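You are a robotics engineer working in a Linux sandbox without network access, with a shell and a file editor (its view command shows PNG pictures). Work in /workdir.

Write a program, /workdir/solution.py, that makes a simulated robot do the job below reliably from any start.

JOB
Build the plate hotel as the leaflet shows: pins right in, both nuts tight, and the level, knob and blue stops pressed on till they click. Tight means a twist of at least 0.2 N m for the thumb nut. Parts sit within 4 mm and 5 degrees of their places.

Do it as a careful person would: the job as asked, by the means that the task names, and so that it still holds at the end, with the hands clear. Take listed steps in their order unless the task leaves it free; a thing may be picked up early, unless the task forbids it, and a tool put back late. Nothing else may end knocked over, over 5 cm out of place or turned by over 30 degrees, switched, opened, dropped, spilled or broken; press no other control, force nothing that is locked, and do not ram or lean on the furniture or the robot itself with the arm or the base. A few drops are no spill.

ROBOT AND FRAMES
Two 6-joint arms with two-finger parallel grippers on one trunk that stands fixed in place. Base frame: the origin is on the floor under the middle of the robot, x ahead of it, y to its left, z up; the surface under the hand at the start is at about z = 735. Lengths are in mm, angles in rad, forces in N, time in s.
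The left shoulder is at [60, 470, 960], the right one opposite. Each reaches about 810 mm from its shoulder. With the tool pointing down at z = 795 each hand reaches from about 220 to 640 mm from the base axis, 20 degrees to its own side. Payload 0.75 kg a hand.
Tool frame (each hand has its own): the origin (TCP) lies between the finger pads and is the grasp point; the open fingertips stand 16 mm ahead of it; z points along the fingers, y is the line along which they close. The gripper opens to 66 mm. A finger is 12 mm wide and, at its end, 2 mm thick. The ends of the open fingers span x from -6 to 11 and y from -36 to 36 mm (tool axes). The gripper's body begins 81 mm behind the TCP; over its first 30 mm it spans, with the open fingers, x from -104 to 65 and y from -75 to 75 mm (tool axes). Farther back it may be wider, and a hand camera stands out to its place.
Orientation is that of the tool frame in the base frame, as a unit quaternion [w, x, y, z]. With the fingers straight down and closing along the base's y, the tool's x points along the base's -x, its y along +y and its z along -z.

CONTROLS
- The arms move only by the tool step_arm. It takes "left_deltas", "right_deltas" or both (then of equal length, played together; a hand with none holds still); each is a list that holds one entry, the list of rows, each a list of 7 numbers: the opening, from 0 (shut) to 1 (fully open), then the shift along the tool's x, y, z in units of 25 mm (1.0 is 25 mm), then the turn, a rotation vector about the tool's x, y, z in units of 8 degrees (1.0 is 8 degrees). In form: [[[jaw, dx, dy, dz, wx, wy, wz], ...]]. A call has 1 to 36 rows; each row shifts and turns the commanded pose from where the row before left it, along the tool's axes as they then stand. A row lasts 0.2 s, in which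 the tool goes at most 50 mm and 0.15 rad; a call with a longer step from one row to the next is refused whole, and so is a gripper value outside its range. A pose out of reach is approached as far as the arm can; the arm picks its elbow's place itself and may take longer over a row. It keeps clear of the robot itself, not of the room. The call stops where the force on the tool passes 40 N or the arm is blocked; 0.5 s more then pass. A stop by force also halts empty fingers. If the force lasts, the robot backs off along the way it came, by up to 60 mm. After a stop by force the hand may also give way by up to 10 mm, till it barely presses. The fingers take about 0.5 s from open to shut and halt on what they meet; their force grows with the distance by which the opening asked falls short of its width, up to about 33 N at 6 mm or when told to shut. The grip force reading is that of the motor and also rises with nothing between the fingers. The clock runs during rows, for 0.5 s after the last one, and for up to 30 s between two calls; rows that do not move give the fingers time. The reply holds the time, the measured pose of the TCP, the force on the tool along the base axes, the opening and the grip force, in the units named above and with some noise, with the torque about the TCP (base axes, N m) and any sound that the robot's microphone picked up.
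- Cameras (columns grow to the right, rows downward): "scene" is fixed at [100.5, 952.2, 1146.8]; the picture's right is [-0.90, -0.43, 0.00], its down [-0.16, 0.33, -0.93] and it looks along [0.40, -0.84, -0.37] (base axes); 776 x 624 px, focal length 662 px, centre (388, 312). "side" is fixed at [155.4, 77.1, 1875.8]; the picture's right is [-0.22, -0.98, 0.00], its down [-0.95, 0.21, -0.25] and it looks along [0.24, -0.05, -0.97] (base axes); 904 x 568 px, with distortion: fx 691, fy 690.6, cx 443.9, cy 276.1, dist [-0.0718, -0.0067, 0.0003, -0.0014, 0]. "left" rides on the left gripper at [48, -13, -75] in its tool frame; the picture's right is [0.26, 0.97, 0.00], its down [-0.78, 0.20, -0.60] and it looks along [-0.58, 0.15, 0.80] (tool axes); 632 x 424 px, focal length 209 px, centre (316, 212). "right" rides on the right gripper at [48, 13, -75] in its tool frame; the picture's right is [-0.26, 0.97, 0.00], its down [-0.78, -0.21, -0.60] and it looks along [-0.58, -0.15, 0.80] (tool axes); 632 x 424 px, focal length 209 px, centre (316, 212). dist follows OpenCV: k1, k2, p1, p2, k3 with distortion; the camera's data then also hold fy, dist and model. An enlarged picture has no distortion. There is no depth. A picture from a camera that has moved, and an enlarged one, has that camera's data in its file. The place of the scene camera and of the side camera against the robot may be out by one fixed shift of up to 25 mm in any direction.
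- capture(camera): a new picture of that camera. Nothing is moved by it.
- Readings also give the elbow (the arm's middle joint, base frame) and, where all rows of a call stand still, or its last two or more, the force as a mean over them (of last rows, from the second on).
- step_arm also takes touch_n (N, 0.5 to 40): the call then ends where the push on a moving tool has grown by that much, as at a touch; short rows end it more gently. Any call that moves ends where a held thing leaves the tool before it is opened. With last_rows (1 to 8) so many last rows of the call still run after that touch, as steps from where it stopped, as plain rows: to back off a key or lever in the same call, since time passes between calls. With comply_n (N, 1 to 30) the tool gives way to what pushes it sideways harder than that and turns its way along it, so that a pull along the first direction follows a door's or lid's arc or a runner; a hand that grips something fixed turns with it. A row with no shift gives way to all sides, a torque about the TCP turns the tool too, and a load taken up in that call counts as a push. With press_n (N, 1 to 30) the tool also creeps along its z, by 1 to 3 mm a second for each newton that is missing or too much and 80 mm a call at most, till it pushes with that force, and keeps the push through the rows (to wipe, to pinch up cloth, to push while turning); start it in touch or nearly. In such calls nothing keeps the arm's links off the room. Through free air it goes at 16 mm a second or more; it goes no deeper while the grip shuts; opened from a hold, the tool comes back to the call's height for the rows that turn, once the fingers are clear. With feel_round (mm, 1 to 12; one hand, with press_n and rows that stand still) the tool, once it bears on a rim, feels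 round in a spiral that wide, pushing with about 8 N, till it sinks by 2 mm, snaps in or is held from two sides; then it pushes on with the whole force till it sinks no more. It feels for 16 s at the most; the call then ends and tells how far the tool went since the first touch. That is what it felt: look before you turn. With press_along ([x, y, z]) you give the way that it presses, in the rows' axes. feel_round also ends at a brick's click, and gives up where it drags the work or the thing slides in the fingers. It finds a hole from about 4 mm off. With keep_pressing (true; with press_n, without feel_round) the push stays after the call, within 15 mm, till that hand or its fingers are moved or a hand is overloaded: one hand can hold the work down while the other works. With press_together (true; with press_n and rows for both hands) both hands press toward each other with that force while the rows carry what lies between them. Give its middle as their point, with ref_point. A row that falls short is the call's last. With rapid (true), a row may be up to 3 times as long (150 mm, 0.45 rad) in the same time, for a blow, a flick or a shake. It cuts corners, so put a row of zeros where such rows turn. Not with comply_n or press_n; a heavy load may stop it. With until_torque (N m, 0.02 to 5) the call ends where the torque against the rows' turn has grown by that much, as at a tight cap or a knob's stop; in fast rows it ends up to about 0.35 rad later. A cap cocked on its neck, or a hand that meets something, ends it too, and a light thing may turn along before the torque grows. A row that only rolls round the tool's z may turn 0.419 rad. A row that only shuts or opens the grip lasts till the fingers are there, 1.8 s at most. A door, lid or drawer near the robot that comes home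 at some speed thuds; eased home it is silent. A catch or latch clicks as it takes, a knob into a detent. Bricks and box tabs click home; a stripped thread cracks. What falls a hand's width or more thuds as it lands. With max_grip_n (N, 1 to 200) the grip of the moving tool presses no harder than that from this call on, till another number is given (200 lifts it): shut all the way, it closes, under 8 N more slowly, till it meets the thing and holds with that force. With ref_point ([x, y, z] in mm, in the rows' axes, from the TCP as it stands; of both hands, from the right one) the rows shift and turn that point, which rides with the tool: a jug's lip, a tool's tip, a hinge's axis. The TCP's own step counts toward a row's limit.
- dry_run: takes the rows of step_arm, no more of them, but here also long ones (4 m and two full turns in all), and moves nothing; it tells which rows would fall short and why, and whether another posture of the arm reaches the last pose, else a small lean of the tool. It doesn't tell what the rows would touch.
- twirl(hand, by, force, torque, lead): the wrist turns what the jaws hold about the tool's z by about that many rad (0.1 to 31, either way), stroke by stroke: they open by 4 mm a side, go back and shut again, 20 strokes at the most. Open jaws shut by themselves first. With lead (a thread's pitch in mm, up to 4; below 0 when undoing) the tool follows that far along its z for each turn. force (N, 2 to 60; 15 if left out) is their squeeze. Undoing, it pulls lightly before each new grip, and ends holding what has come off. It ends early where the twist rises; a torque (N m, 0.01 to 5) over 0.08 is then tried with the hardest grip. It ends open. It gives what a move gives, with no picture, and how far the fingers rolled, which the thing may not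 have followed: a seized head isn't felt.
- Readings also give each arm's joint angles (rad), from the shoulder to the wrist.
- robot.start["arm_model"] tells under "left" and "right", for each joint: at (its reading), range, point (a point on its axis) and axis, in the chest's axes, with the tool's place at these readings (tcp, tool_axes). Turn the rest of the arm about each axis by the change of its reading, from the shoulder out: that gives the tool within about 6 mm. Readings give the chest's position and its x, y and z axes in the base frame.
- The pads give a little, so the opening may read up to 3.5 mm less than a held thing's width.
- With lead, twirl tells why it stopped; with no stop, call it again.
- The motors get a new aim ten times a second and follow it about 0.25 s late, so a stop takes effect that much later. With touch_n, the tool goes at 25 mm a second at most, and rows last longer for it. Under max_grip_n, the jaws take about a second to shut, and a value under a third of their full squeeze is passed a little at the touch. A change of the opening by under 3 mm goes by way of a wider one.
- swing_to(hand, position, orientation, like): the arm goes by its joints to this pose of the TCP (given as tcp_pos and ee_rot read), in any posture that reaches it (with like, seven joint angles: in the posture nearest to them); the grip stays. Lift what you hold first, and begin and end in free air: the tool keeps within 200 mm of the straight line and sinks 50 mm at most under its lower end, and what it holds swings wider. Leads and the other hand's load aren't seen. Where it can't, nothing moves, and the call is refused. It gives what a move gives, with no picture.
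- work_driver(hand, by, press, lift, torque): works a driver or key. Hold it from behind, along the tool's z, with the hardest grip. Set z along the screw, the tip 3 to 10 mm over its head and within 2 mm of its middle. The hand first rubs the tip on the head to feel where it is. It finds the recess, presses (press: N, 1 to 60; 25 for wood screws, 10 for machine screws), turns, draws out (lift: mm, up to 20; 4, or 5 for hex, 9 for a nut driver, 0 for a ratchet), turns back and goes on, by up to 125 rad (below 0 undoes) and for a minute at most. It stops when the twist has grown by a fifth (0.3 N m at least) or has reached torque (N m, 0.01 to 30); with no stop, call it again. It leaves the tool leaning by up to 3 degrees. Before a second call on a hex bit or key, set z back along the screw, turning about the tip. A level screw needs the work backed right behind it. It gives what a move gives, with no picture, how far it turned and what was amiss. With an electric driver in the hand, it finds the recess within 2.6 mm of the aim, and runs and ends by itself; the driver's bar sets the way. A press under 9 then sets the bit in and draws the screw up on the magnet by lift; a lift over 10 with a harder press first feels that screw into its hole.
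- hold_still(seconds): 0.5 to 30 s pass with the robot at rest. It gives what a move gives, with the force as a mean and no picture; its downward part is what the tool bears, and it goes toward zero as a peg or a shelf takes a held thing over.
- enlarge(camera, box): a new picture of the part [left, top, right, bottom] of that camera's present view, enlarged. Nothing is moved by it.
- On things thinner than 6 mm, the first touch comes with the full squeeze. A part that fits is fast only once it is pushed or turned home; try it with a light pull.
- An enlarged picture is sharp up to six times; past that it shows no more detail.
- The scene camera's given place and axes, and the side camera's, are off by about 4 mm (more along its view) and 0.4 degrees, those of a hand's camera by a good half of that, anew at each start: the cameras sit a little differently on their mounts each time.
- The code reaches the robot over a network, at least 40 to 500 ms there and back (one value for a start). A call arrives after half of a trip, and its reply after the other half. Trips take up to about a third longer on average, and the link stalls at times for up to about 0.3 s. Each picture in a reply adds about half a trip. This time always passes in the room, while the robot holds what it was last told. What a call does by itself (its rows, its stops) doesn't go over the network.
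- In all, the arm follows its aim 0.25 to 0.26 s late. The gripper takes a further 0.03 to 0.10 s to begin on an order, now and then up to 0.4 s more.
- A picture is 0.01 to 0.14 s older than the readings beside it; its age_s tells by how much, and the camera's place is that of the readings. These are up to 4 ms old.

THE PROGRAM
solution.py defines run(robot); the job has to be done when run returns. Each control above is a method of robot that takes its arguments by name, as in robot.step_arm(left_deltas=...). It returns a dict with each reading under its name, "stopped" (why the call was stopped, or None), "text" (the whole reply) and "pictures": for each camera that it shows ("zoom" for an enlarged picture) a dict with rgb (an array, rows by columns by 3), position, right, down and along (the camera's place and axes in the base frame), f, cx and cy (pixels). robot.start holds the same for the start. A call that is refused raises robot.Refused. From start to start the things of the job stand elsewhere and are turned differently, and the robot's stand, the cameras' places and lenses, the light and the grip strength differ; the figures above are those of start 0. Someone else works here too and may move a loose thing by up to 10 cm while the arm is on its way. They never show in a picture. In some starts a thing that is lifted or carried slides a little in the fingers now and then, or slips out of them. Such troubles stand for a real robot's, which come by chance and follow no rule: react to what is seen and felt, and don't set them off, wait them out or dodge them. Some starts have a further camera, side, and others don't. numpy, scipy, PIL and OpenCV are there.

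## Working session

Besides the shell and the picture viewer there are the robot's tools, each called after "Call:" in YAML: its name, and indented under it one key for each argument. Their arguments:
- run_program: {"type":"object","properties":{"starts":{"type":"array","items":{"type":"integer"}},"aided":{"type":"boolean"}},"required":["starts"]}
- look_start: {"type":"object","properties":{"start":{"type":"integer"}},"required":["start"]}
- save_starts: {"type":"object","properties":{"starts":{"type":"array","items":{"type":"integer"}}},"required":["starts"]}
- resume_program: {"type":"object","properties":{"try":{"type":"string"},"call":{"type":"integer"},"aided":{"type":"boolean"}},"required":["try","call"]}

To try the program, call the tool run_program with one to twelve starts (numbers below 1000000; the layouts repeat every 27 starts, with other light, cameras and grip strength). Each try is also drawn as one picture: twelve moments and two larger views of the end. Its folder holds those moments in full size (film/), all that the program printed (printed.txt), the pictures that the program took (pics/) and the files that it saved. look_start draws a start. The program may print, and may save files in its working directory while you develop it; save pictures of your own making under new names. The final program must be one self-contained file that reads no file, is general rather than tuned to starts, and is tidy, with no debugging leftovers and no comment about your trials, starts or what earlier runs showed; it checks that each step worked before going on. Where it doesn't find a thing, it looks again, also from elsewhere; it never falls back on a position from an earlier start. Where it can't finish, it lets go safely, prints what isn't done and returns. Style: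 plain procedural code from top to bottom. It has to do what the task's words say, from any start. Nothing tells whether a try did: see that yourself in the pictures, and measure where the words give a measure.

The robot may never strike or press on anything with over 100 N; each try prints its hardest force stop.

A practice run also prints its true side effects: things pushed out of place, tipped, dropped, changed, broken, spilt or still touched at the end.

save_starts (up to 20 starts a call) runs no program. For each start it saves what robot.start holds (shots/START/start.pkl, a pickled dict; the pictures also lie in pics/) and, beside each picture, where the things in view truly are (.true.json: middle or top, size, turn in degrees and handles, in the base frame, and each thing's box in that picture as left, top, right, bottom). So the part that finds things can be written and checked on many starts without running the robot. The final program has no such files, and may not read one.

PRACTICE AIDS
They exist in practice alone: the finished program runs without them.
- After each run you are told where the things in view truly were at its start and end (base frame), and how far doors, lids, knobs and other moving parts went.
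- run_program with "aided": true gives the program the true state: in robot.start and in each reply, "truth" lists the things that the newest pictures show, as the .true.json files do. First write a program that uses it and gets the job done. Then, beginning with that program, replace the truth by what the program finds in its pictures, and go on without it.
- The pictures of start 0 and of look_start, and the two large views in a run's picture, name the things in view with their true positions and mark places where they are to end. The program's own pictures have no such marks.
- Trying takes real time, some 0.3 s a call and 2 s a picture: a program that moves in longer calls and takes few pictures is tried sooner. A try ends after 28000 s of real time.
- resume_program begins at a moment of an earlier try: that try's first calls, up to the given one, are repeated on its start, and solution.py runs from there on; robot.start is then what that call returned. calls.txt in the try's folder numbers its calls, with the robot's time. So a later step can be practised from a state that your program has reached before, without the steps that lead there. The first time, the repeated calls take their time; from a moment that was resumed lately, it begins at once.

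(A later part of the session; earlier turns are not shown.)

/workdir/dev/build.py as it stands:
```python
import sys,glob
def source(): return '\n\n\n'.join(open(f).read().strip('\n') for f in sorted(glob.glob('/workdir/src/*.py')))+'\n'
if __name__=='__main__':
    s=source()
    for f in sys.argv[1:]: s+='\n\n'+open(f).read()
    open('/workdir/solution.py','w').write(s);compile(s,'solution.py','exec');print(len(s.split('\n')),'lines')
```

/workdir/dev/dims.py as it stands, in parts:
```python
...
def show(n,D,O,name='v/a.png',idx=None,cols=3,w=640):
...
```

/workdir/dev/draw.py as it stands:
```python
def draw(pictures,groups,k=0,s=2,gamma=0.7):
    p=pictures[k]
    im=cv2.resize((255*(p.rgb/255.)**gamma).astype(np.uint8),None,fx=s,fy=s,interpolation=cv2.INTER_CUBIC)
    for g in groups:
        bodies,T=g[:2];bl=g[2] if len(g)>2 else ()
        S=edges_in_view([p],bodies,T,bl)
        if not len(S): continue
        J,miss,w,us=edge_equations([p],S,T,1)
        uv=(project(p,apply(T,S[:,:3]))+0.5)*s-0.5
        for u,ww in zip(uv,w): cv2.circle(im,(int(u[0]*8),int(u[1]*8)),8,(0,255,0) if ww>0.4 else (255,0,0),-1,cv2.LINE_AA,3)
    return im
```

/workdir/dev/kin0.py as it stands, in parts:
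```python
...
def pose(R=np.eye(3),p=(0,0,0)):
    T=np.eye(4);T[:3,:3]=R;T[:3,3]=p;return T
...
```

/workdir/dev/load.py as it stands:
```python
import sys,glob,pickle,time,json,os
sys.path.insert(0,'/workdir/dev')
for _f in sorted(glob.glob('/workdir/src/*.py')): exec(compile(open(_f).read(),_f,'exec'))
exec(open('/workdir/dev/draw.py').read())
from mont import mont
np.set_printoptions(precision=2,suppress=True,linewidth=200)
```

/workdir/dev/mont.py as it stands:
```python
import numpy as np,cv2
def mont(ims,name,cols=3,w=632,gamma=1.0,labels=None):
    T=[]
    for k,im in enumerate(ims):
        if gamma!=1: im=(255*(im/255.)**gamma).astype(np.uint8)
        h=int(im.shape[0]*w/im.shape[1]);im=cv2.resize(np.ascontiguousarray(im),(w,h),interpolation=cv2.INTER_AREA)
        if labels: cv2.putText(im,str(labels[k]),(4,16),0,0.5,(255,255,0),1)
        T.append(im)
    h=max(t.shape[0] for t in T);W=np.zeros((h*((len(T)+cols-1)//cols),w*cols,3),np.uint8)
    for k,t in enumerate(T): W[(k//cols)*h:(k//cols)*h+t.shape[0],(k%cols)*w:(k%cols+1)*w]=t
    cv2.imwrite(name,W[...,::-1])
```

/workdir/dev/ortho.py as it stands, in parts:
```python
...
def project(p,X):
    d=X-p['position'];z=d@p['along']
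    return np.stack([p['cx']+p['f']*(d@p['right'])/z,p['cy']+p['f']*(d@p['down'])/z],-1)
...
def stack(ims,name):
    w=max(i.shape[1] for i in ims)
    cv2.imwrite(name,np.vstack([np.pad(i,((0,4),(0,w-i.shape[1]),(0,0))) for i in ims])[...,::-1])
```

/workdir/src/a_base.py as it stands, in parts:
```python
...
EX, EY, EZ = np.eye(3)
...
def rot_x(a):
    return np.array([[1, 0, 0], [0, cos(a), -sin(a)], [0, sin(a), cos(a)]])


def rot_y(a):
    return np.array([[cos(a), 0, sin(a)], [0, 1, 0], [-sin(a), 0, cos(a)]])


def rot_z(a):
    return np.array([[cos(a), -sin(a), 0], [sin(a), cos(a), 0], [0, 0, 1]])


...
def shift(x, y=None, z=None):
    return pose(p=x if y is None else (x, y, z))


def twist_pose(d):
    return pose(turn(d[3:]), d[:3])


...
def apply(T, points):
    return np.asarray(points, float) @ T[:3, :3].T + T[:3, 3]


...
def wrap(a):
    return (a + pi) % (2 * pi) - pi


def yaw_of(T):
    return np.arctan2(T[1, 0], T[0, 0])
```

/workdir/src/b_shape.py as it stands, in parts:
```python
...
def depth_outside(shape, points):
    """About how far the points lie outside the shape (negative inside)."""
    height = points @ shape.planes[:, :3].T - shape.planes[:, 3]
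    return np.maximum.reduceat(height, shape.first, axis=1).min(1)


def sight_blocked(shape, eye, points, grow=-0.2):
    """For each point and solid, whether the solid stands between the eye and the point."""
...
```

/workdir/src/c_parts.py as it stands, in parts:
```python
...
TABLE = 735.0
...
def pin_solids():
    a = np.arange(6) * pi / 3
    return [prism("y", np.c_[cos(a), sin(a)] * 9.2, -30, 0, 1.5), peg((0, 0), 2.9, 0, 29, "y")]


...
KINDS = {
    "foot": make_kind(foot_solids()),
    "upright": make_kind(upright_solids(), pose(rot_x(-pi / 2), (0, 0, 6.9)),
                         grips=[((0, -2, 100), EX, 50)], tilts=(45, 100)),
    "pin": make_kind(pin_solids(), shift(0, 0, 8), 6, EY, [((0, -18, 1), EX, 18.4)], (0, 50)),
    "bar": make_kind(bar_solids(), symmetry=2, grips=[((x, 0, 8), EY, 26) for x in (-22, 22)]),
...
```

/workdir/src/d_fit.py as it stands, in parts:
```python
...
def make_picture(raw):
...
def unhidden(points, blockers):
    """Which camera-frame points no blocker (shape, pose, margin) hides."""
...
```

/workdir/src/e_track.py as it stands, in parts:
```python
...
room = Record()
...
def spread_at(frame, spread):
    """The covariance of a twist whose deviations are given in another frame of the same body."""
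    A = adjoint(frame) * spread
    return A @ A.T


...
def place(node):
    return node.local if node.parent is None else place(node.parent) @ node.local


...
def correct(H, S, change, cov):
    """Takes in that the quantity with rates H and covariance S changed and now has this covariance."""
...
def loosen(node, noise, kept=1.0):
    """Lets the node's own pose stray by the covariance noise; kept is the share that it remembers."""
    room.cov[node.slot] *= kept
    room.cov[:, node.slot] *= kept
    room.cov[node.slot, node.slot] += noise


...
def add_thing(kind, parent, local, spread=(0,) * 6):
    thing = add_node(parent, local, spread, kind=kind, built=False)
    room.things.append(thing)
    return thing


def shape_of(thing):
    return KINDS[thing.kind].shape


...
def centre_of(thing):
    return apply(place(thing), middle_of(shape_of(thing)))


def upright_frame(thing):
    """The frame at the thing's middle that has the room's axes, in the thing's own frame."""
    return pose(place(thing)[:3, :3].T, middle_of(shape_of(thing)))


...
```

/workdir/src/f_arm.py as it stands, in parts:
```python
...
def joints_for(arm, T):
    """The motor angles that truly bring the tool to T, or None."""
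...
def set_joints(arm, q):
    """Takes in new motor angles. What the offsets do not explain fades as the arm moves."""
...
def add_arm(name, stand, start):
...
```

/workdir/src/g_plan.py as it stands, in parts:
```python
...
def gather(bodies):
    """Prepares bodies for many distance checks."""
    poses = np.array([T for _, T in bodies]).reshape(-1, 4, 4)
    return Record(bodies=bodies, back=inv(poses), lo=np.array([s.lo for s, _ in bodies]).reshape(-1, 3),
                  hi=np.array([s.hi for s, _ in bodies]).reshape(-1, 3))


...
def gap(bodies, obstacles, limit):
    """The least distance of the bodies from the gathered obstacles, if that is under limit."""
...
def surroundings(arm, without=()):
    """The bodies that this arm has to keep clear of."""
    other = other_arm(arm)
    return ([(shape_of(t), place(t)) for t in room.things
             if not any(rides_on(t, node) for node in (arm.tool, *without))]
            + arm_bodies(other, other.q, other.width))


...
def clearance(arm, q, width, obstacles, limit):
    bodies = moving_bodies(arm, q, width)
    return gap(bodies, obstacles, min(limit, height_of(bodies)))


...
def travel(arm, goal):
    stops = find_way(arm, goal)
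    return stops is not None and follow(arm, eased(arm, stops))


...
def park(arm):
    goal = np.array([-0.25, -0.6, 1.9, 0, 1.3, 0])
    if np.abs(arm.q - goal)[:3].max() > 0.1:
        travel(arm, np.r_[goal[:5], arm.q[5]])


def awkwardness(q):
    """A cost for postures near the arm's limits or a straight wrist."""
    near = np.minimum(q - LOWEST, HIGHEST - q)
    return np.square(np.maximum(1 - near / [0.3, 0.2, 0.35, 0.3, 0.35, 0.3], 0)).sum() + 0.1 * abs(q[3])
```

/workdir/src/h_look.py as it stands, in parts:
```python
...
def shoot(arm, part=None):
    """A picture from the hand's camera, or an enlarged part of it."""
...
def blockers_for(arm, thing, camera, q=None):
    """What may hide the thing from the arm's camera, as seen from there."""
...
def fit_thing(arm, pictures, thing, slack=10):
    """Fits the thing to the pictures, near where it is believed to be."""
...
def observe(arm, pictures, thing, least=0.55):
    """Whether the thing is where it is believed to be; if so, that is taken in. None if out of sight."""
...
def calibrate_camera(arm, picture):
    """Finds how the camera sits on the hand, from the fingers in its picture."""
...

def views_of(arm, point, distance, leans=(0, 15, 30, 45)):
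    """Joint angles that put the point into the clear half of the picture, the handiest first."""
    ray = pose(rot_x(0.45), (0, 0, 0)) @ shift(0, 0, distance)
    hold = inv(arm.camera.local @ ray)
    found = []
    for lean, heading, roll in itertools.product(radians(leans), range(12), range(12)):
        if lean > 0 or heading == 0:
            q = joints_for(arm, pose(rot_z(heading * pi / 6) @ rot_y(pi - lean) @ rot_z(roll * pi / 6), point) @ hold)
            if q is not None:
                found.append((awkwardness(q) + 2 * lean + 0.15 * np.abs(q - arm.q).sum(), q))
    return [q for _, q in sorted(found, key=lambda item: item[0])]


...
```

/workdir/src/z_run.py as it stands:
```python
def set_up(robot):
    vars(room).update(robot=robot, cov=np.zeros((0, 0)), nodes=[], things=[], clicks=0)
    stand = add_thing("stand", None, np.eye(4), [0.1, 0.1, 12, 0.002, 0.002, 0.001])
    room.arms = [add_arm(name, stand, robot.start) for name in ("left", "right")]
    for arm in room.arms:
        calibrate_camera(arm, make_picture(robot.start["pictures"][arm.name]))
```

View /workdir/v/a.png

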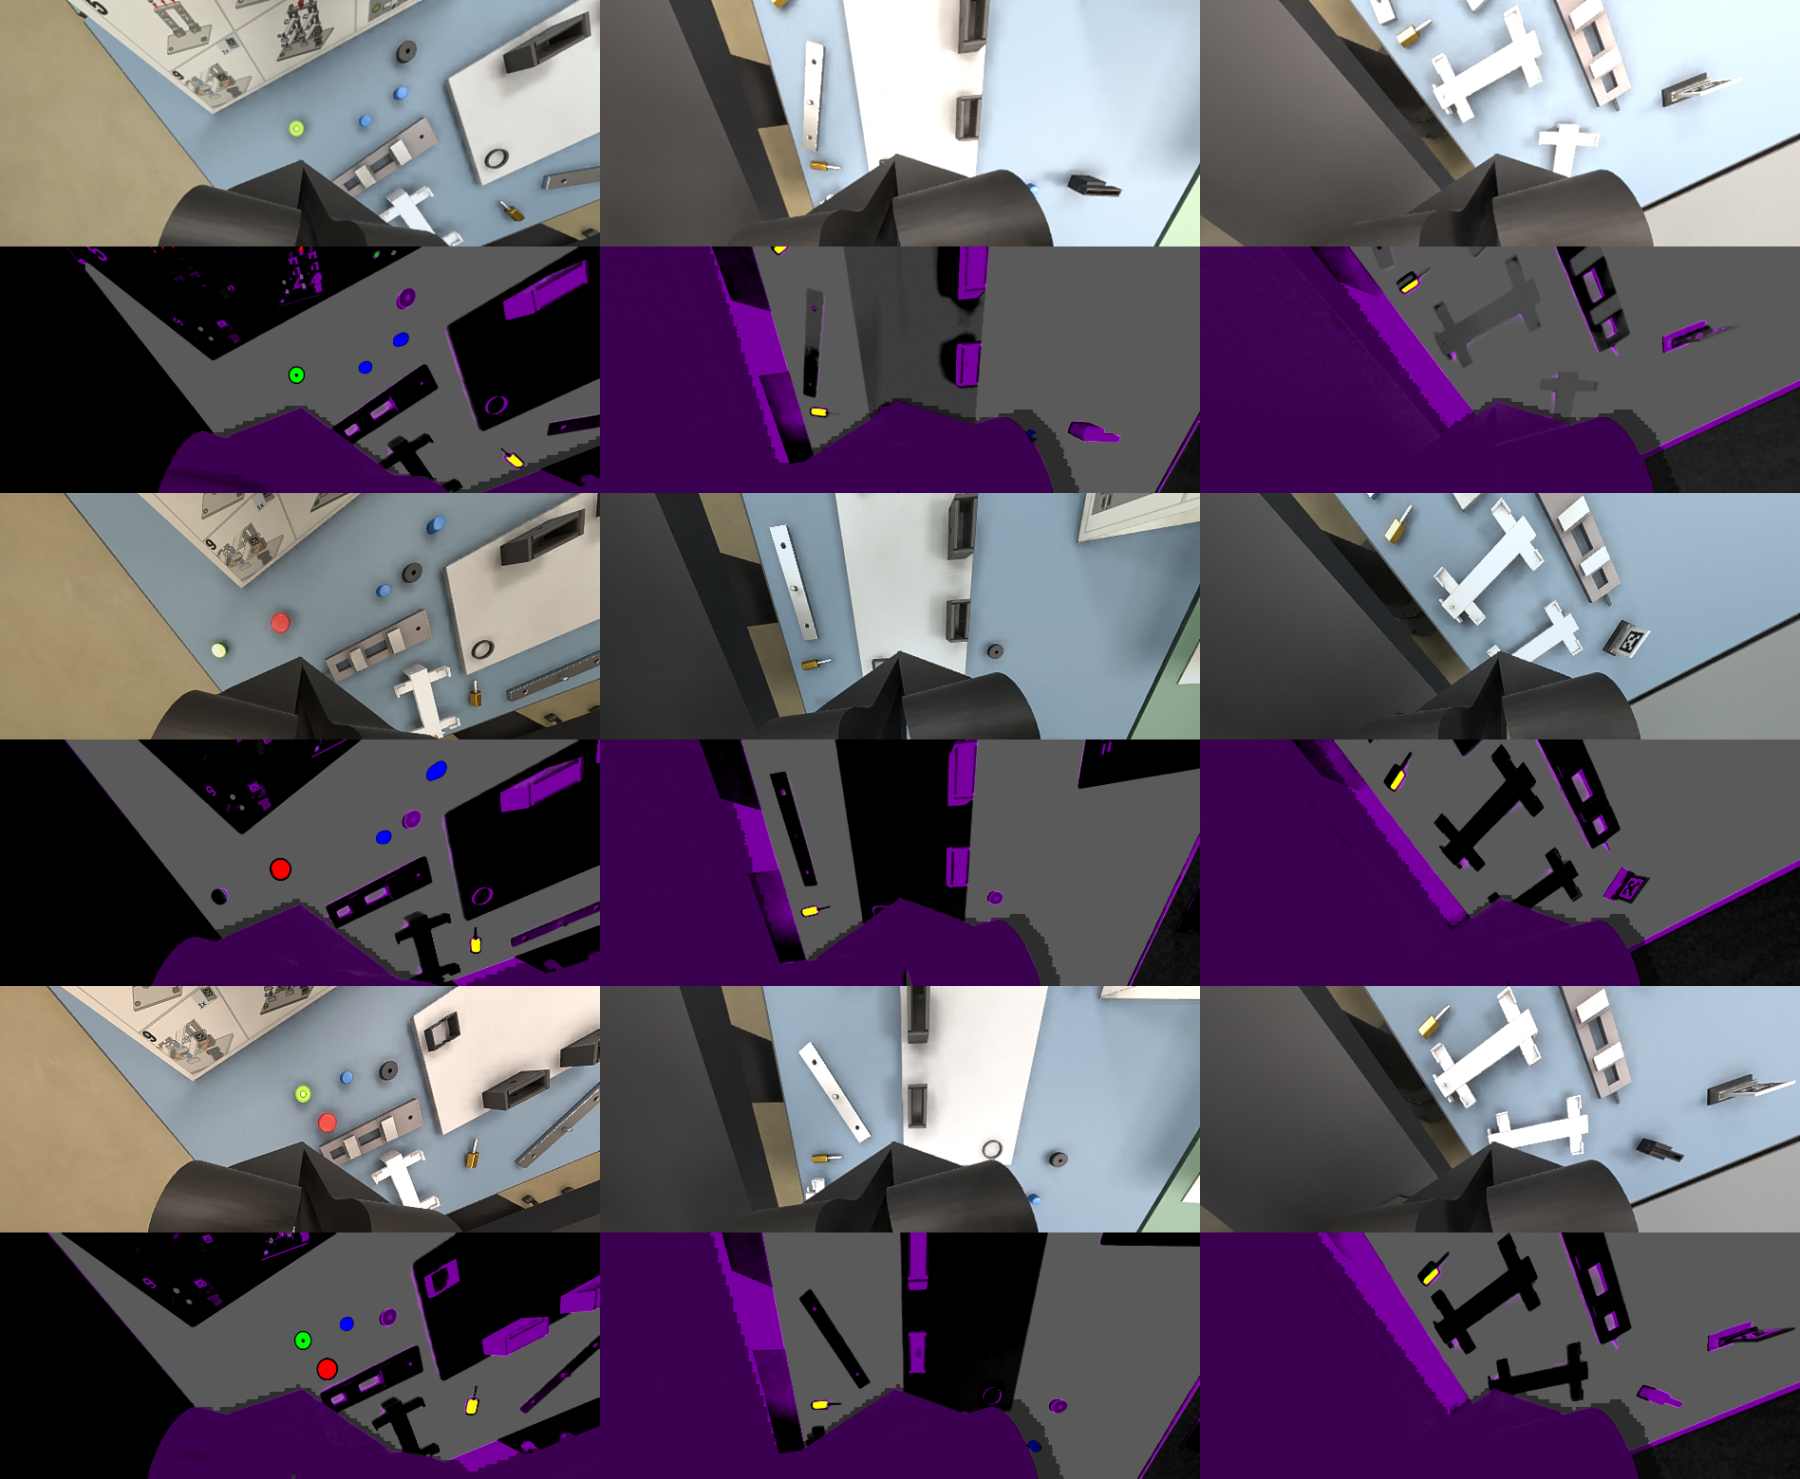

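```bash
cd /workdir && python - <<'EOF'
p='src/h_look.py';s=open(p).read()
a=s.index('def views_of')
s=s[:a]+'''def views_of(arm, point, distance, leans, across):
    """Joint angles that put the point into the clear half of the picture, the handiest first."""
    hold = inv(arm.camera.local @ pose(rot_x(0.45)) @ shift(0, 0, distance))
    found = []
    for lean, heading, roll in itertools.product(radians(leans), range(12), range(12)):
        ray = pose(rot_z(heading * pi / 6) @ rot_y(pi - lean) @ rot_z(roll * pi / 6), point)
        q = joints_for(arm, ray @ hold) if lean > 0 or heading == 0 else None
        if q is not None:
            askew = 0 if across is None else 1 - ray[:3, 0] @ across
            found.append((awkwardness(q) + 2 * lean + 0.15 * np.abs(q - arm.q).sum() + 6 * askew, q))
    return [q for _, q in sorted(found, key=lambda item: item[0])]


def go_and_view(arm, point, distance, leans=(0, 15, 30, 45), across=None):
    """Brings the camera to where it sees the point, the picture's right along across if that is given."""
    obstacles = gather(surroundings(arm))
    for q in views_of(arm, point, distance, leans, across):
        if clearance(arm, q, max(arm.jaw, arm.width), obstacles, 30) >= 30 and travel(arm, q):
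            return True
    return False


def shoot_clear_half(arm):
    width, height = arm.lens.size
    return [shoot(arm, (left * width, 0, (left + 0.55) * width, 0.55 * height)) for left in (0, 0.45)]
'''
open(p,'w').write(s)
EOF
cat > dev/x_survey.py <<'EOF'
import pickle
def run(robot):
    set_up(robot)
    add_thing("unseen",None,np.eye(4))
    out=[]
    park(room.arms[1])
    for arm in room.arms:
        for x,y,d,leans,ac in((480,130,430,(0,15,30),EY),(340,280,420,(0,15),EY),(660,280,400,(0,15,30),EY),(470,60,300,(45,),-arm.side*EX),(470,60,300,(45,),arm.side*EX)):
            ok=go_and_view(arm,(x,-arm.side*y,TABLE),d,leans,ac)
            pics=shoot_clear_half(arm)
            if robot.start['left_tcp_pos'][0]%1<0.25: print(arm.name,ok,arm.q.round(2),place(arm.camera)[:3,3].round())
            for p in pics: del p.tone
            out.append((arm.name,[a.q for a in room.arms],[a.width for a in room.arms],pics))
        park(arm)
    pickle.dump((robot.start,out),open('survey.pkl','wb'))
EOF
python dev/build.py dev/x_survey.py
```

```text
1162 lines
```

Call:
run_program:
  starts: [3,8,11,15,19,23]

```text
start 3: the program ran to its end; ended at 46 s after 33 calls; force stops 0; side effects: none; picture: runs/013_start3/film.png
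truly, at the start (base frame, mm): hotel foot middle [455.0, -30.0, 762.0], turned -90.0 degrees; slotted upright middle [485.0, 281.0, 747.0], turned 6.0 degrees; locking pin middle [278.0, 101.0, 743.0], turned -68.0 degrees; plate nest middle [334.0, 262.0, 755.0], turned -82.0 degrees; plate nest middle [365.0, 478.0, 755.0], turned 88.0 degrees; slotted upright middle [478.0, -333.0, 747.0], turned 178.0 degrees; locking pin middle [270.0, -159.0, 743.0], turned -100.0 degrees; plate nest middle [324.0, -268.0, 755.0], turned -100.0 degrees; plate nest middle [344.0, -476.0, 755.0], turned -36.0 degrees; tie bar middle [272.0, -45.0, 746.0], turned -109.0 degrees; target post middle [743.0, -216.0, 764.0], turned -5.0 degrees; camera target middle [568.0, -467.0, 771.0], turned -13.0 degrees; thumb nut middle [621.0, 176.0, 744.0], turned -64.0 degrees; plate stop middle [574.0, 201.0, 744.0], turned -4.0 degrees; plate stop middle [565.0, 267.0, 744.0], turned -21.0 degrees; thumb nut middle [590.0, -247.0, 744.0], turned 53.0 degrees
truly, at the end (base frame, mm): hotel foot middle [455.0, -30.0, 762.0], turned -90.0 degrees; slotted upright middle [485.0, 281.0, 747.0], turned 6.0 degrees; locking pin middle [278.0, 101.0, 743.0], turned -68.0 degrees; plate nest middle [334.0, 262.0, 755.0], turned -82.0 degrees; plate nest middle [365.0, 478.0, 755.0], turned 88.0 degrees; slotted upright middle [478.0, -333.0, 747.0], turned 178.0 degrees; locking pin middle [270.0, -159.0, 743.0], turned -100.0 degrees; plate nest middle [324.0, -268.0, 755.0], turned -100.0 degrees; plate nest middle [344.0, -476.0, 755.0], turned -36.0 degrees; tie bar middle [272.0, -45.0, 746.0], turned -109.0 degrees; target post middle [743.0, -216.0, 764.0], turned -5.0 degrees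; camera target middle [568.0, -467.0, 771.0], turned -13.0 degrees; thumb nut middle [621.0, 176.0, 744.0], turned -64.0 degrees; plate stop middle [574.0, 201.0, 744.0], turned -4.0 degrees; plate stop middle [565.0, 267.0, 744.0], turned -21.0 degrees; thumb nut middle [590.0, -247.0, 744.0], turned 53.0 degrees

start 8: the program ran to its end; ended at 53 s after 33 calls; force stops 0; side effects: none; picture: runs/013_start8/film.png
truly, at the start (base frame, mm): hotel foot middle [455.0, -30.0, 762.0], turned -90.0 degrees; slotted upright middle [481.0, 294.0, 747.0], turned 2.0 degrees; locking pin middle [281.0, 90.0, 743.0], turned -79.0 degrees; plate nest middle [321.0, 250.0, 755.0], turned -81.0 degrees; plate nest middle [335.0, 446.0, 755.0], turned -97.0 degrees; slotted upright middle [498.0, -322.0, 747.0], turned -177.0 degrees; locking pin middle [295.0, -193.0, 743.0], turned -77.0 degrees; plate nest middle [328.0, -290.0, 755.0], turned -89.0 degrees; plate nest middle [340.0, -487.0, 755.0], turned -49.0 degrees; tie bar middle [276.0, -45.0, 746.0], turned -95.0 degrees; target post middle [754.0, -477.0, 764.0], turned -97.0 degrees; camera target middle [538.0, -517.0, 771.0], turned 22.0 degrees; thumb nut middle [613.0, 84.0, 744.0], turned -151.0 degrees; plate stop middle [566.0, 196.0, 744.0], turned 162.0 degrees; plate stop middle [539.0, 263.0, 744.0], turned 176.0 degrees; thumb nut middle [632.0, -156.0, 744.0], turned -121.0 degrees
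truly, at the end (base frame, mm): hotel foot middle [455.0, -30.0, 762.0], turned -90.0 degrees; slotted upright middle [481.0, 294.0, 747.0], turned 2.0 degrees; locking pin middle [281.0, 90.0, 743.0], turned -79.0 degrees; plate nest middle [321.0, 250.0, 755.0], turned -81.0 degrees; plate nest middle [335.0, 446.0, 755.0], turned -97.0 degrees; slotted upright middle [498.0, -322.0, 747.0], turned -177.0 degrees; locking pin middle [295.0, -193.0, 743.0], turned -77.0 degrees; plate nest middle [328.0, -290.0, 755.0], turned -89.0 degrees; plate nest middle [340.0, -487.0, 755.0], turned -49.0 degrees; tie bar middle [276.0, -45.0, 746.0], turned -95.0 degrees; target post middle [754.0, -477.0, 764.0], turned -97.0 degrees; camera target middle [538.0, -517.0, 771.0], turned 22.0 degrees; thumb nut middle [613.0, 84.0, 744.0], turned -151.0 degrees; plate stop middle [566.0, 196.0, 744.0], turned 162.0 degrees; plate stop middle [539.0, 263.0, 744.0], turned 176.0 degrees; thumb nut middle [632.0, -156.0, 744.0], turned -121.0 degrees

start 11: the program ran to its end; ended at 60 s after 33 calls; force stops 0; side effects: none; picture: runs/013_start11/film.png
truly, at the start (base frame, mm): hotel foot middle [595.0, -73.0, 762.0], turned 1.0 degrees; slotted upright middle [471.0, 286.0, 747.0], turned -2.0 degrees; locking pin middle [356.0, 186.0, 743.0], turned -122.0 degrees; plate nest middle [438.0, 95.0, 755.0], turned -90.0 degrees; plate nest middle [334.0, 337.0, 755.0], turned -26.0 degrees; slotted upright middle [493.0, -332.0, 747.0], turned -174.0 degrees; locking pin middle [261.0, -181.0, 743.0], turned -88.0 degrees; plate nest middle [331.0, -280.0, 755.0], turned -93.0 degrees; plate nest middle [314.0, -455.0, 755.0], turned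 -2.0 degrees; tie bar middle [289.0, -56.0, 746.0], turned 52.0 degrees; target post middle [541.0, -499.0, 764.0], turned 96.0 degrees; camera target middle [450.0, -517.0, 771.0], turned 10.0 degrees; thumb nut middle [616.0, 124.0, 744.0], turned 24.0 degrees; plate stop middle [560.0, 192.0, 744.0], turned 42.0 degrees; plate stop middle [605.0, 183.0, 744.0], turned 179.0 degrees; thumb nut middle [608.0, -252.0, 744.0], turned -131.0 degrees
truly, at the end (base frame, mm): hotel foot middle [595.0, -73.0, 762.0], turned 1.0 degrees; slotted upright middle [471.0, 286.0, 747.0], turned -2.0 degrees; locking pin middle [356.0, 186.0, 743.0], turned -122.0 degrees; plate nest middle [438.0, 95.0, 755.0], turned -90.0 degrees; plate nest middle [334.0, 337.0, 755.0], turned -26.0 degrees; slotted upright middle [493.0, -332.0, 747.0], turned -174.0 degrees; locking pin middle [261.0, -181.0, 743.0], turned -88.0 degrees; plate nest middle [331.0, -280.0, 755.0], turned -93.0 degrees; plate nest middle [314.0, -455.0, 755.0], turned -2.0 degrees; tie bar middle [289.0, -56.0, 746.0], turned 52.0 degrees; target post middle [541.0, -499.0, 764.0], turned 96.0 degrees; camera target middle [450.0, -517.0, 771.0], turned 10.0 degrees; thumb nut middle [616.0, 124.0, 744.0], turned 24.0 degrees; plate stop middle [560.0, 192.0, 744.0], turned 42.0 degrees; plate stop middle [605.0, 183.0, 744.0], turned 179.0 degrees; thumb nut middle [608.0, -252.0, 744.0], turned -131.0 degrees

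start 15: the program ran to its end; ended at 56 s after 33 calls; force stops 0; side effects: none; picture: runs/013_start15/film.png
truly, at the start (base frame, mm): hotel foot middle [624.0, -98.0, 762.0], turned 172.0 degrees; slotted upright middle [470.0, 298.0, 747.0], turned -1.0 degrees; locking pin middle [404.0, 108.0, 743.0], turned -81.0 degrees; plate nest middle [323.0, 198.0, 755.0], turned -93.0 degrees; plate nest middle [335.0, 442.0, 755.0], turned -28.0 degrees; slotted upright middle [506.0, -342.0, 747.0], turned -175.0 degrees; locking pin middle [282.0, -183.0, 743.0], turned -129.0 degrees; plate nest middle [317.0, -300.0, 755.0], turned -90.0 degrees; plate nest middle [366.0, -469.0, 755.0], turned -153.0 degrees; tie bar middle [378.0, -25.0, 746.0], turned -94.0 degrees; target post middle [715.0, -456.0, 764.0], turned -68.0 degrees; camera target middle [497.0, -496.0, 771.0], turned 2.0 degrees; thumb nut middle [563.0, 187.0, 744.0], turned 81.0 degrees; plate stop middle [546.0, 92.0, 744.0], turned -157.0 degrees; plate stop middle [615.0, 300.0, 744.0], turned -24.0 degrees; thumb nut middle [610.0, -251.0, 744.0], turned -112.0 degrees
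truly, at the end (base frame, mm): hotel foot middle [624.0, -98.0, 762.0], turned 172.0 degrees; slotted upright middle [470.0, 298.0, 747.0], turned -1.0 degrees; locking pin middle [404.0, 108.0, 743.0], turned -81.0 degrees; plate nest middle [323.0, 198.0, 755.0], turned -93.0 degrees; plate nest middle [335.0, 442.0, 755.0], turned -28.0 degrees; slotted upright middle [506.0, -342.0, 747.0], turned -175.0 degrees; locking pin middle [282.0, -183.0, 743.0], turned -129.0 degrees; plate nest middle [317.0, -300.0, 755.0], turned -90.0 degrees; plate nest middle [366.0, -469.0, 755.0], turned -153.0 degrees; tie bar middle [378.0, -25.0, 746.0], turned -94.0 degrees; target post middle [715.0, -456.0, 764.0], turned -68.0 degrees; camera target middle [497.0, -496.0, 771.0], turned 2.0 degrees; thumb nut middle [563.0, 187.0, 744.0], turned 81.0 degrees; plate stop middle [546.0, 92.0, 744.0], turned -157.0 degrees; plate stop middle [615.0, 300.0, 744.0], turned -24.0 degrees; thumb nut middle [610.0, -251.0, 744.0], turned -112.0 degrees

start 19: the program ran to its end; ended at 50 s after 33 calls; force stops 0; side effects: none; picture: runs/013_start19/film.png
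truly, at the start (base frame, mm): hotel foot middle [469.0, 8.0, 762.0], turned 172.0 degrees; slotted upright middle [433.0, 383.0, 747.0], turned -2.0 degrees; locking pin middle [280.0, 211.0, 743.0], turned -106.0 degrees; plate nest middle [282.0, 310.0, 755.0], turned -89.0 degrees; plate nest middle [283.0, 524.0, 755.0], turned 118.0 degrees; slotted upright middle [435.0, -239.0, 747.0], turned 180.0 degrees; locking pin middle [239.0, -65.0, 743.0], turned -80.0 degrees; plate nest middle [291.0, -177.0, 755.0], turned -91.0 degrees; plate nest middle [298.0, -347.0, 755.0], turned -66.0 degrees; tie bar middle [255.0, 60.0, 746.0], turned -95.0 degrees; target post middle [524.0, -453.0, 764.0], turned -113.0 degrees; camera target middle [577.0, -373.0, 771.0], turned 9.0 degrees; thumb nut middle [461.0, 217.0, 744.0], turned 66.0 degrees; plate stop middle [547.0, 206.0, 744.0], turned -147.0 degrees; plate stop middle [527.0, 311.0, 744.0], turned 19.0 degrees; thumb nut middle [515.0, -171.0, 744.0], turned -84.0 degrees
truly, at the end (base frame, mm): hotel foot middle [469.0, 8.0, 762.0], turned 172.0 degrees; slotted upright middle [433.0, 383.0, 747.0], turned -2.0 degrees; locking pin middle [280.0, 211.0, 743.0], turned -106.0 degrees; plate nest middle [282.0, 310.0, 755.0], turned -89.0 degrees; plate nest middle [283.0, 524.0, 755.0], turned 118.0 degrees; slotted upright middle [435.0, -239.0, 747.0], turned 180.0 degrees; locking pin middle [239.0, -65.0, 743.0], turned -80.0 degrees; plate nest middle [291.0, -177.0, 755.0], turned -91.0 degrees; plate nest middle [298.0, -347.0, 755.0], turned -66.0 degrees; tie bar middle [255.0, 60.0, 746.0], turned -95.0 degrees; target post middle [524.0, -453.0, 764.0], turned -113.0 degrees; camera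 target middle [577.0, -373.0, 771.0], turned 9.0 degrees; thumb nut middle [461.0, 217.0, 744.0], turned 66.0 degrees; plate stop middle [547.0, 206.0, 744.0], turned -147.0 degrees; plate stop middle [527.0, 311.0, 744.0], turned 19.0 degrees; thumb nut middle [515.0, -171.0, 744.0], turned -84.0 degrees

start 23: the program ran to its end; ended at 61 s after 33 calls; force stops 0; side effects: none; picture: runs/013_start23/film.png
truly, at the start (base frame, mm): hotel foot middle [455.0, -30.0, 762.0], turned -90.0 degrees; slotted upright middle [490.0, 260.0, 747.0], turned 7.0 degrees; locking pin middle [295.0, 109.0, 743.0], turned -95.0 degrees; plate nest middle [313.0, 221.0, 755.0], turned -89.0 degrees; plate nest middle [393.0, 437.0, 755.0], turned 85.0 degrees; slotted upright middle [531.0, -323.0, 747.0], turned 179.0 degrees; locking pin middle [304.0, -164.0, 743.0], turned -74.0 degrees; plate nest middle [342.0, -268.0, 755.0], turned -84.0 degrees; plate nest middle [379.0, -463.0, 755.0], turned 38.0 degrees; tie bar middle [295.0, -46.0, 746.0], turned -71.0 degrees; target post middle [665.0, -456.0, 764.0], turned 25.0 degrees; camera target middle [529.0, -472.0, 771.0], turned 7.0 degrees; thumb nut middle [582.0, 185.0, 744.0], turned -60.0 degrees; plate stop middle [629.0, 219.0, 744.0], turned -150.0 degrees; plate stop middle [560.0, 245.0, 744.0], turned 7.0 degrees; thumb nut middle [659.0, -173.0, 744.0], turned 68.0 degrees
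truly, at the end (base frame, mm): hotel foot middle [455.0, -30.0, 762.0], turned -90.0 degrees; slotted upright middle [490.0, 260.0, 747.0], turned 7.0 degrees; locking pin middle [295.0, 109.0, 743.0], turned -95.0 degrees; plate nest middle [313.0, 221.0, 755.0], turned -89.0 degrees; plate nest middle [393.0, 437.0, 755.0], turned 85.0 degrees; slotted upright middle [531.0, -323.0, 747.0], turned 179.0 degrees; locking pin middle [304.0, -164.0, 743.0], turned -74.0 degrees; plate nest middle [342.0, -268.0, 755.0], turned -84.0 degrees; plate nest middle [379.0, -463.0, 755.0], turned 38.0 degrees; tie bar middle [295.0, -46.0, 746.0], turned -71.0 degrees; target post middle [665.0, -456.0, 764.0], turned 25.0 degrees; camera target middle [529.0, -472.0, 771.0], turned 7.0 degrees; thumb nut middle [582.0, 185.0, 744.0], turned -60.0 degrees; plate stop middle [629.0, 219.0, 744.0], turned -150.0 degrees; plate stop middle [560.0, 245.0, 744.0], turned 7.0 degrees; thumb nut middle [659.0, -173.0, 744.0], turned 68.0 degrees
```

```bash
cd /workdir && rm data/*; for s in 3 8 11 15 19 23; do mv runs/013_start$s/survey.pkl data/survey$s.pkl; done; rm runs/012*/survey.pkl; python - <<'EOF'
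p='src/c_parts.py';s=open(p).read()
s=s.replace("pose(rot_x(-pi / 2), (0, 0, 6.9))","pose(rot_x(-pi / 2), (0, -92.6, 6.9))").replace("pin_solids(), shift(0, 0, 8)","pin_solids(), shift(0, 15, 8)")
open(p,'w').write(s)
EOF
cat > src/i_find.py <<'EOF'
# ---------------------------------------------------------------- finding things on the table

KIT = {"foot": 1, "leaflet": 1, "nest": 4, "upright": 2, "bar": 1, "holder with target": 1,
       "knob": 1, "level": 1, "pin": 2, "stop": 4, "post": 1, "nut": 2}
COLOURS = {"knob": "red", "level": "green", "pin": "yellow", "stop": "blue", "post": "dark", "nut": "dark"}
WHOLE_TABLE = 530, 0, 750


def ramp(value, lo, hi):
    return np.clip((value - lo) / (hi - lo), 0, 1).astype(np.float32)


def table_points(arm, uv):
    """Where the rays through these pixels meet the table's plane; far away for those that miss it."""
    camera = place(arm.camera)
    rays = np.c_[(uv - arm.lens.centre) / arm.lens.f, np.ones(len(uv))] @ camera[:3, :3].T
    return camera[:3, 3] + rays * (camera[2, 3] - TABLE) / np.maximum(-rays[:, 2:], 0.05)


def colour_classes(tone, bench):
    """How well each pixel fits each class of colour, judged against the blue of the table."""
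    red, green, blue = np.moveaxis(tone, 2, 0)
    light, warm, fresh = (red + green + blue) / 3, red - blue, green - (red + blue) / 2
    bluish = bench & (warm < np.percentile(warm[bench], 12) + 0.07)
    warm, fresh = warm - np.median(warm[bluish]), fresh - np.median(fresh[bluish])
    plain = (bench & (np.abs(warm) < 0.07)).astype(np.float32)
    total, weight = [cv2.blur(m, (121, 121)) for m in (plain * light, plain)]
    light = light - (total + 0.02 * np.median(light[bluish])) / (weight + 0.02)
    table = ramp(np.abs(warm), 0.17, 0.09) * ramp(light, 0.3, 0.15) * ramp(light, -0.9, -0.6)
    return dict(table=table, solid=1 - table, blue=ramp(warm, -0.1, -0.3),
                dark=ramp(light, -0.25, -0.55) * ramp(warm, 0, 0.12) * ramp(warm, 0.8, 0.6),
                red=ramp(warm, 0.5, 0.8) * ramp(fresh, -0.08, -0.2),
                green=ramp(warm, 0.2, 0.45) * ramp(fresh - 0.2 * warm, 0, 0.08),
                yellow=ramp(warm, 0.45, 0.8) * ramp(fresh, -0.12, 0) * ramp(fresh - 0.4 * warm, 0, -0.1))


def colour_maps(arm, pictures):
    """The classes of colour over the camera's whole view; "free" marks where the table could show."""
    camera, size = place(arm.camera), tuple(int(v) for v in arm.lens.size)
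    uv = np.stack(np.meshgrid(np.arange(1.5, size[0], 4), np.arange(1.5, size[1], 4)), -1)
    points = table_points(arm, uv.reshape(-1, 2))
    free = unhidden(apply(inv(camera), points + 2 * EZ), blockers_for(arm, None, camera))
    bench = free & (np.abs(points[:, :2] - (530, 0)) < (360, 620)).all(1)
    free, bench = [cv2.resize(m.reshape(uv.shape[:2]).astype(np.uint8), size) > 0 for m in (free, bench)]
    maps = {"free": np.zeros(size[::-1], np.float32)}
    for picture in pictures:
        scale = arm.lens.f / picture.f
        M = np.c_[np.eye(2) * scale, arm.lens.centre - picture.centre * scale]
        tone = cv2.warpAffine(picture.tone, M, size, flags=cv2.INTER_NEAREST)
        shown = tone[..., 0] > 0
        if (shown & bench).sum() > 500:
            for name, image in dict(colour_classes(tone, shown & bench), free=free).items():
                maps.setdefault(name, 0 * maps["free"])[shown] = image[shown]
    return maps


def probes_of(kind, rest):
    """Points inside a resting thing, and points beside it where the table shows."""
    shape, back = KINDS[kind].shape, inv(rest)
    margin = np.clip(norm(shape.hi - shape.lo) / 30, 5, 12)
    points = np.random.RandomState(0).uniform(shape.lo - 2 * margin, shape.hi + 2 * margin, (8000, 3))
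    depth, points = depth_outside(shape, points), apply(rest, points)
    beside = points[(depth > margin) & (depth < 1.5 * margin) & (points[:, 2] > 0)]
    covered = sight_blocked(shape, apply(back, 1e4 * EZ), apply(back, beside * (1, 1, 0)), 0.8 * margin).any(1)
    return points[depth < -1][:40], beside[~covered][:40]


def map_values(arm, image, points):
    """The image's values at rows of points in the room; zero outside it."""
    uv = project(arm.lens, apply(inv(place(arm.camera)), points)).astype(np.float32)
    return np.vstack([cv2.remap(image, uv[k:k + 30000], None, cv2.INTER_NEAREST) for k in range(0, len(uv), 30000)])


def likely_spots(arm, maps, kind, rest, near, count):
    """The places and turns on the table where the probes best fit the colours; near is (x, y, radius)."""
    inside, beside = probes_of(kind, rest)
    colour, size = maps[COLOURS.get(kind, "solid")], norm(inside[:, :2], axis=1).max()
    step = np.clip(size / 20, 2.5, 8)
    grid = np.stack(np.meshgrid(*[np.arange(c - near[2], c + near[2], step) for c in near[:2]], [TABLE]), -1)
    grid = grid.reshape(-1, 3)
    nearby = cv2.dilate(colour * maps["free"], np.ones((9, 9) if kind == "upright" else (1, 1)))
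    grid = grid[(np.abs(grid[:, :2] - (530, 0)) < (360, 720)).all(1)
                & (map_values(arm, nearby, grid[:, None] + (0, 0, np.median(inside[:, 2]) % 60))[:, 0] > 0.4)]
    if not len(grid):
        return []
    turns = np.arange(0, 2 * pi if kind == "upright" else pi, np.clip(2.2 * step / size, 0.1, 0.4))
    turns = np.arange(-2, -1.1, 0.05) if kind == "leaflet" else [0] if len(KINDS[kind].turns) > 6 else turns
    scores = np.ones((len(turns), len(grid)))
    for image, probes in (colour, inside), (maps["table"], beside):
        image = (image - 0.6) * maps["free"]
        scores *= [0.6 + map_values(arm, image, grid[:, None] + probes @ rot_z(a).T).mean(1) for a in turns]
    found = []
    while len(found) < count and scores.max() > 0.42:
        a, k = np.unravel_index(scores.argmax(), scores.shape)
        found.append(pose(rot_z(turns[a]), grid[k]))
        scores[:, norm(grid - grid[k], axis=1) < 20 + size / 3] = 0
    return found


def set_on_table(thing, T, doubt):
    """Believes the thing to rest at T, give or take doubt in mm and a hundredth of that in rad."""
    thing.parent, thing.local = None, T
    loosen(thing, spread_at(upright_frame(thing), [doubt, doubt, 0.3, 0.003, 0.003, doubt / 100]), 0)


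def rate_guess(arm, pictures, maps, thing, spot, rest):
    """Fits the thing as resting near the spot; the fit's merit is zero if it is not there."""
    kind, shape = thing.kind, shape_of(thing)
    set_on_table(thing, spot @ rest, 30)
    fit = fit_thing(arm, pictures, thing, np.clip(norm(shape.hi) / 20, 3, 10))
    fit.guess, T = thing.local, thing.local @ twist_pose(fit.change)
    inside, beside = [apply(T @ inv(rest), probes)[None] for probes in probes_of(kind, rest)]
    shown = map_values(arm, maps["free"], np.hstack([inside, beside])).mean()
    filled = map_values(arm, maps[COLOURS.get(kind, "solid")], inside).mean()
    others = gather([(shape_of(t), place(t)) for t in room.things if t.kind not in ("unseen", "stand")])
    sound = (fit.match > 0.72 and fit.count > 15 and fit.surprise < 30 and filled > 0.5 * shown
             and shown > {"foot": 0.6, "leaflet": 0.25}.get(kind, 0.93) and gap([(shape, T)], others, 0) > -4)
    fit.merit = sound * fit.match ** 2 * fit.score
    if room.verbose: print('   ',kind, spot[:2, 3], round(yaw_of(spot), 2), 'match',round(fit.match, 2), fit.count, round(fit.score), 'sur',round(fit.surprise, 1),'shown', round(shown, 2),'filled',round(filled,2),sound)
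    return fit


def find_in_view(arm, pictures, maps, thing, near=WHOLE_TABLE):
    """Looks for a missing thing in these pictures."""
    rest = KINDS[thing.kind].rest
    flips = {"post": np.arange(4) * pi / 4, "holder with target": np.arange(4) * pi / 4, "leaflet": [0]}.get(
        thing.kind, [0] if len(KINDS[thing.kind].turns) in (2, 24) else [0, pi])
    for spot in likely_spots(arm, maps, thing.kind, rest, near, 3):
        best = max((rate_guess(arm, pictures, maps, thing, spot @ pose(rot_z(a)), rest) for a in flips),
                   key=lambda fit: fit.merit)
        if best.merit > 0:
            set_on_table(thing, best.guess, 30)
            correct(best.H, best.S, best.change, best.cov)
            room.missing.remove(thing)
            room.things.append(thing)
            return True
    return False


def lose(thing):
    room.things.remove(thing)
    room.missing.append(thing)


def study(arm, pictures):
    """Follows up the known things in these pictures and looks for the missing ones."""
    for thing in sorted(room.things, key=lambda t: -norm(shape_of(t).hi)):
        if thing.kind in KIT:
            observe(arm, pictures, thing, 0.65)
    for kind in KIT:
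        for thing in [t for t in room.missing if t.kind == kind]:
            maps = colour_maps(arm, pictures)
            if "table" not in maps or not find_in_view(arm, pictures, maps, thing):
                break
EOF
cat > src/z_run.py <<'EOF'
def set_up(robot):
    vars(room).update(robot=robot, cov=np.zeros((0, 0)), nodes=[], things=[], missing=[], clicks=0, verbose=0)
    stand = add_thing("stand", None, np.eye(4), [0.1, 0.1, 12, 0.002, 0.002, 0.001])
    room.arms = [add_arm(name, stand, robot.start) for name in ("left", "right")]
    for arm in room.arms:
        calibrate_camera(arm, make_picture(robot.start["pictures"][arm.name]))
    for kind, count in KIT.items():
        for _ in range(count):
            lose(add_thing(kind, None, np.eye(4)))
EOF
cat > dev/t_find.py <<'EOF'
exec(open('dev/load.py').read())
names={'hotel foot':'foot','slotted upright':'upright','locking pin':'pin','plate nest':'nest','tie bar':'bar','target post':'post','camera target':'holder with target','thumb nut':'nut','plate stop':'stop'}
def load_view(o):
    name,qs,ws,pics=o
    for a,q,w in zip(room.arms,qs,ws): set_joints(a,q);a.width=w
    for p in pics: p.tone=np.log(cv2.GaussianBlur(p.rgb.astype(np.float32), (0, 0), 0.7) + 25)
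    return [a for a in room.arms if a.name==name][0],pics
def overlay(arm,p,s=1):
    c=place(arm.camera)
    return draw([p],[([(shape_of(t),np.eye(4))],inv(c)@place(t),blockers_for(arm,t,c)) for t in room.things if t.kind not in('stand','unseen')],s=s,gamma=1)
def truths(s):
    T={}
    for f in glob.glob(f'/workdir/shots/{s}/pics/*.true.json'):
        for t in json.load(open(f))['things']:
            if t['name'] in names: T[(t['name'],tuple(t['centre']))]=t
    return list(T.values())
def compare(s):
    T=truths(s);out=[]
    for t in room.things:
        c=[u for u in T if names[u['name']]==t.kind]
        if c:
            u=min(c,key=lambda u:norm(np.array(u['centre'])-centre_of(t)));d=centre_of(t)-u['centre']
            if norm(d)<30: out.append(f"{t.kind[:4]} {d[0]:.0f},{d[1]:.0f},{np.degrees(wrap(yaw_of(place(t))-radians(u['yaw'])))*(len(KINDS[t.kind].turns)<7):.0f}")
            else: out.append(f'{t.kind}@{centre_of(t)[:2].round()}')
    print('  '+' | '.join(out))
if __name__=='__main__':
  for s in sys.argv[2:]:
    st,out=pickle.load(open(f'data/survey{s}.pkl','rb'));set_up(Record(start=st));room.verbose=int(sys.argv[1]);ims=[];t=time.time()
    for k,o in enumerate(out):
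        arm,pics=load_view(o);n=len(room.things);study(arm,pics)
        if room.verbose: print(k,arm.name,[t.kind for t in room.things[n:]])
        ims+=[overlay(arm,p) for p in pics]
    print(s,round(time.time()-t),'s missing',[t.kind for t in room.missing],[np.degrees(a.offsets).round(1) for a in room.arms],room.things[0].local[2,3].round(1));compare(s)
  mont(ims,'v/a.png',cols=4,w=470)
EOF
python dev/t_find.py 1 3 2>&1 | head -120
```

```text
Traceback (most recent call last):
  File "/workdir/dev/t_find.py", line 28, in <module>
    st,out=pickle.load(open(f'data/survey{s}.pkl','rb'));set_up(Record(start=st));room.verbose=int(sys.argv[1]);ims=[];t=time.time()
                                                         ~~~~~~^^^^^^^^^^^^^^^^^^
  File "/workdir/src/z_run.py", line 9, in set_up
    lose(add_thing(kind, None, np.eye(4)))
    ~~~~^^^^^^^^^^^^^^^^^^^^^^^^^^^^^^^^^^
  File "/workdir/src/i_find.py", line 141, in lose
    room.things.remove(thing)
    ~~~~~~~~~~~~~~~~~~^^^^^^^
ValueError: The truth value of an array with more than one element is ambiguous. Use a.any() or a.all()
```

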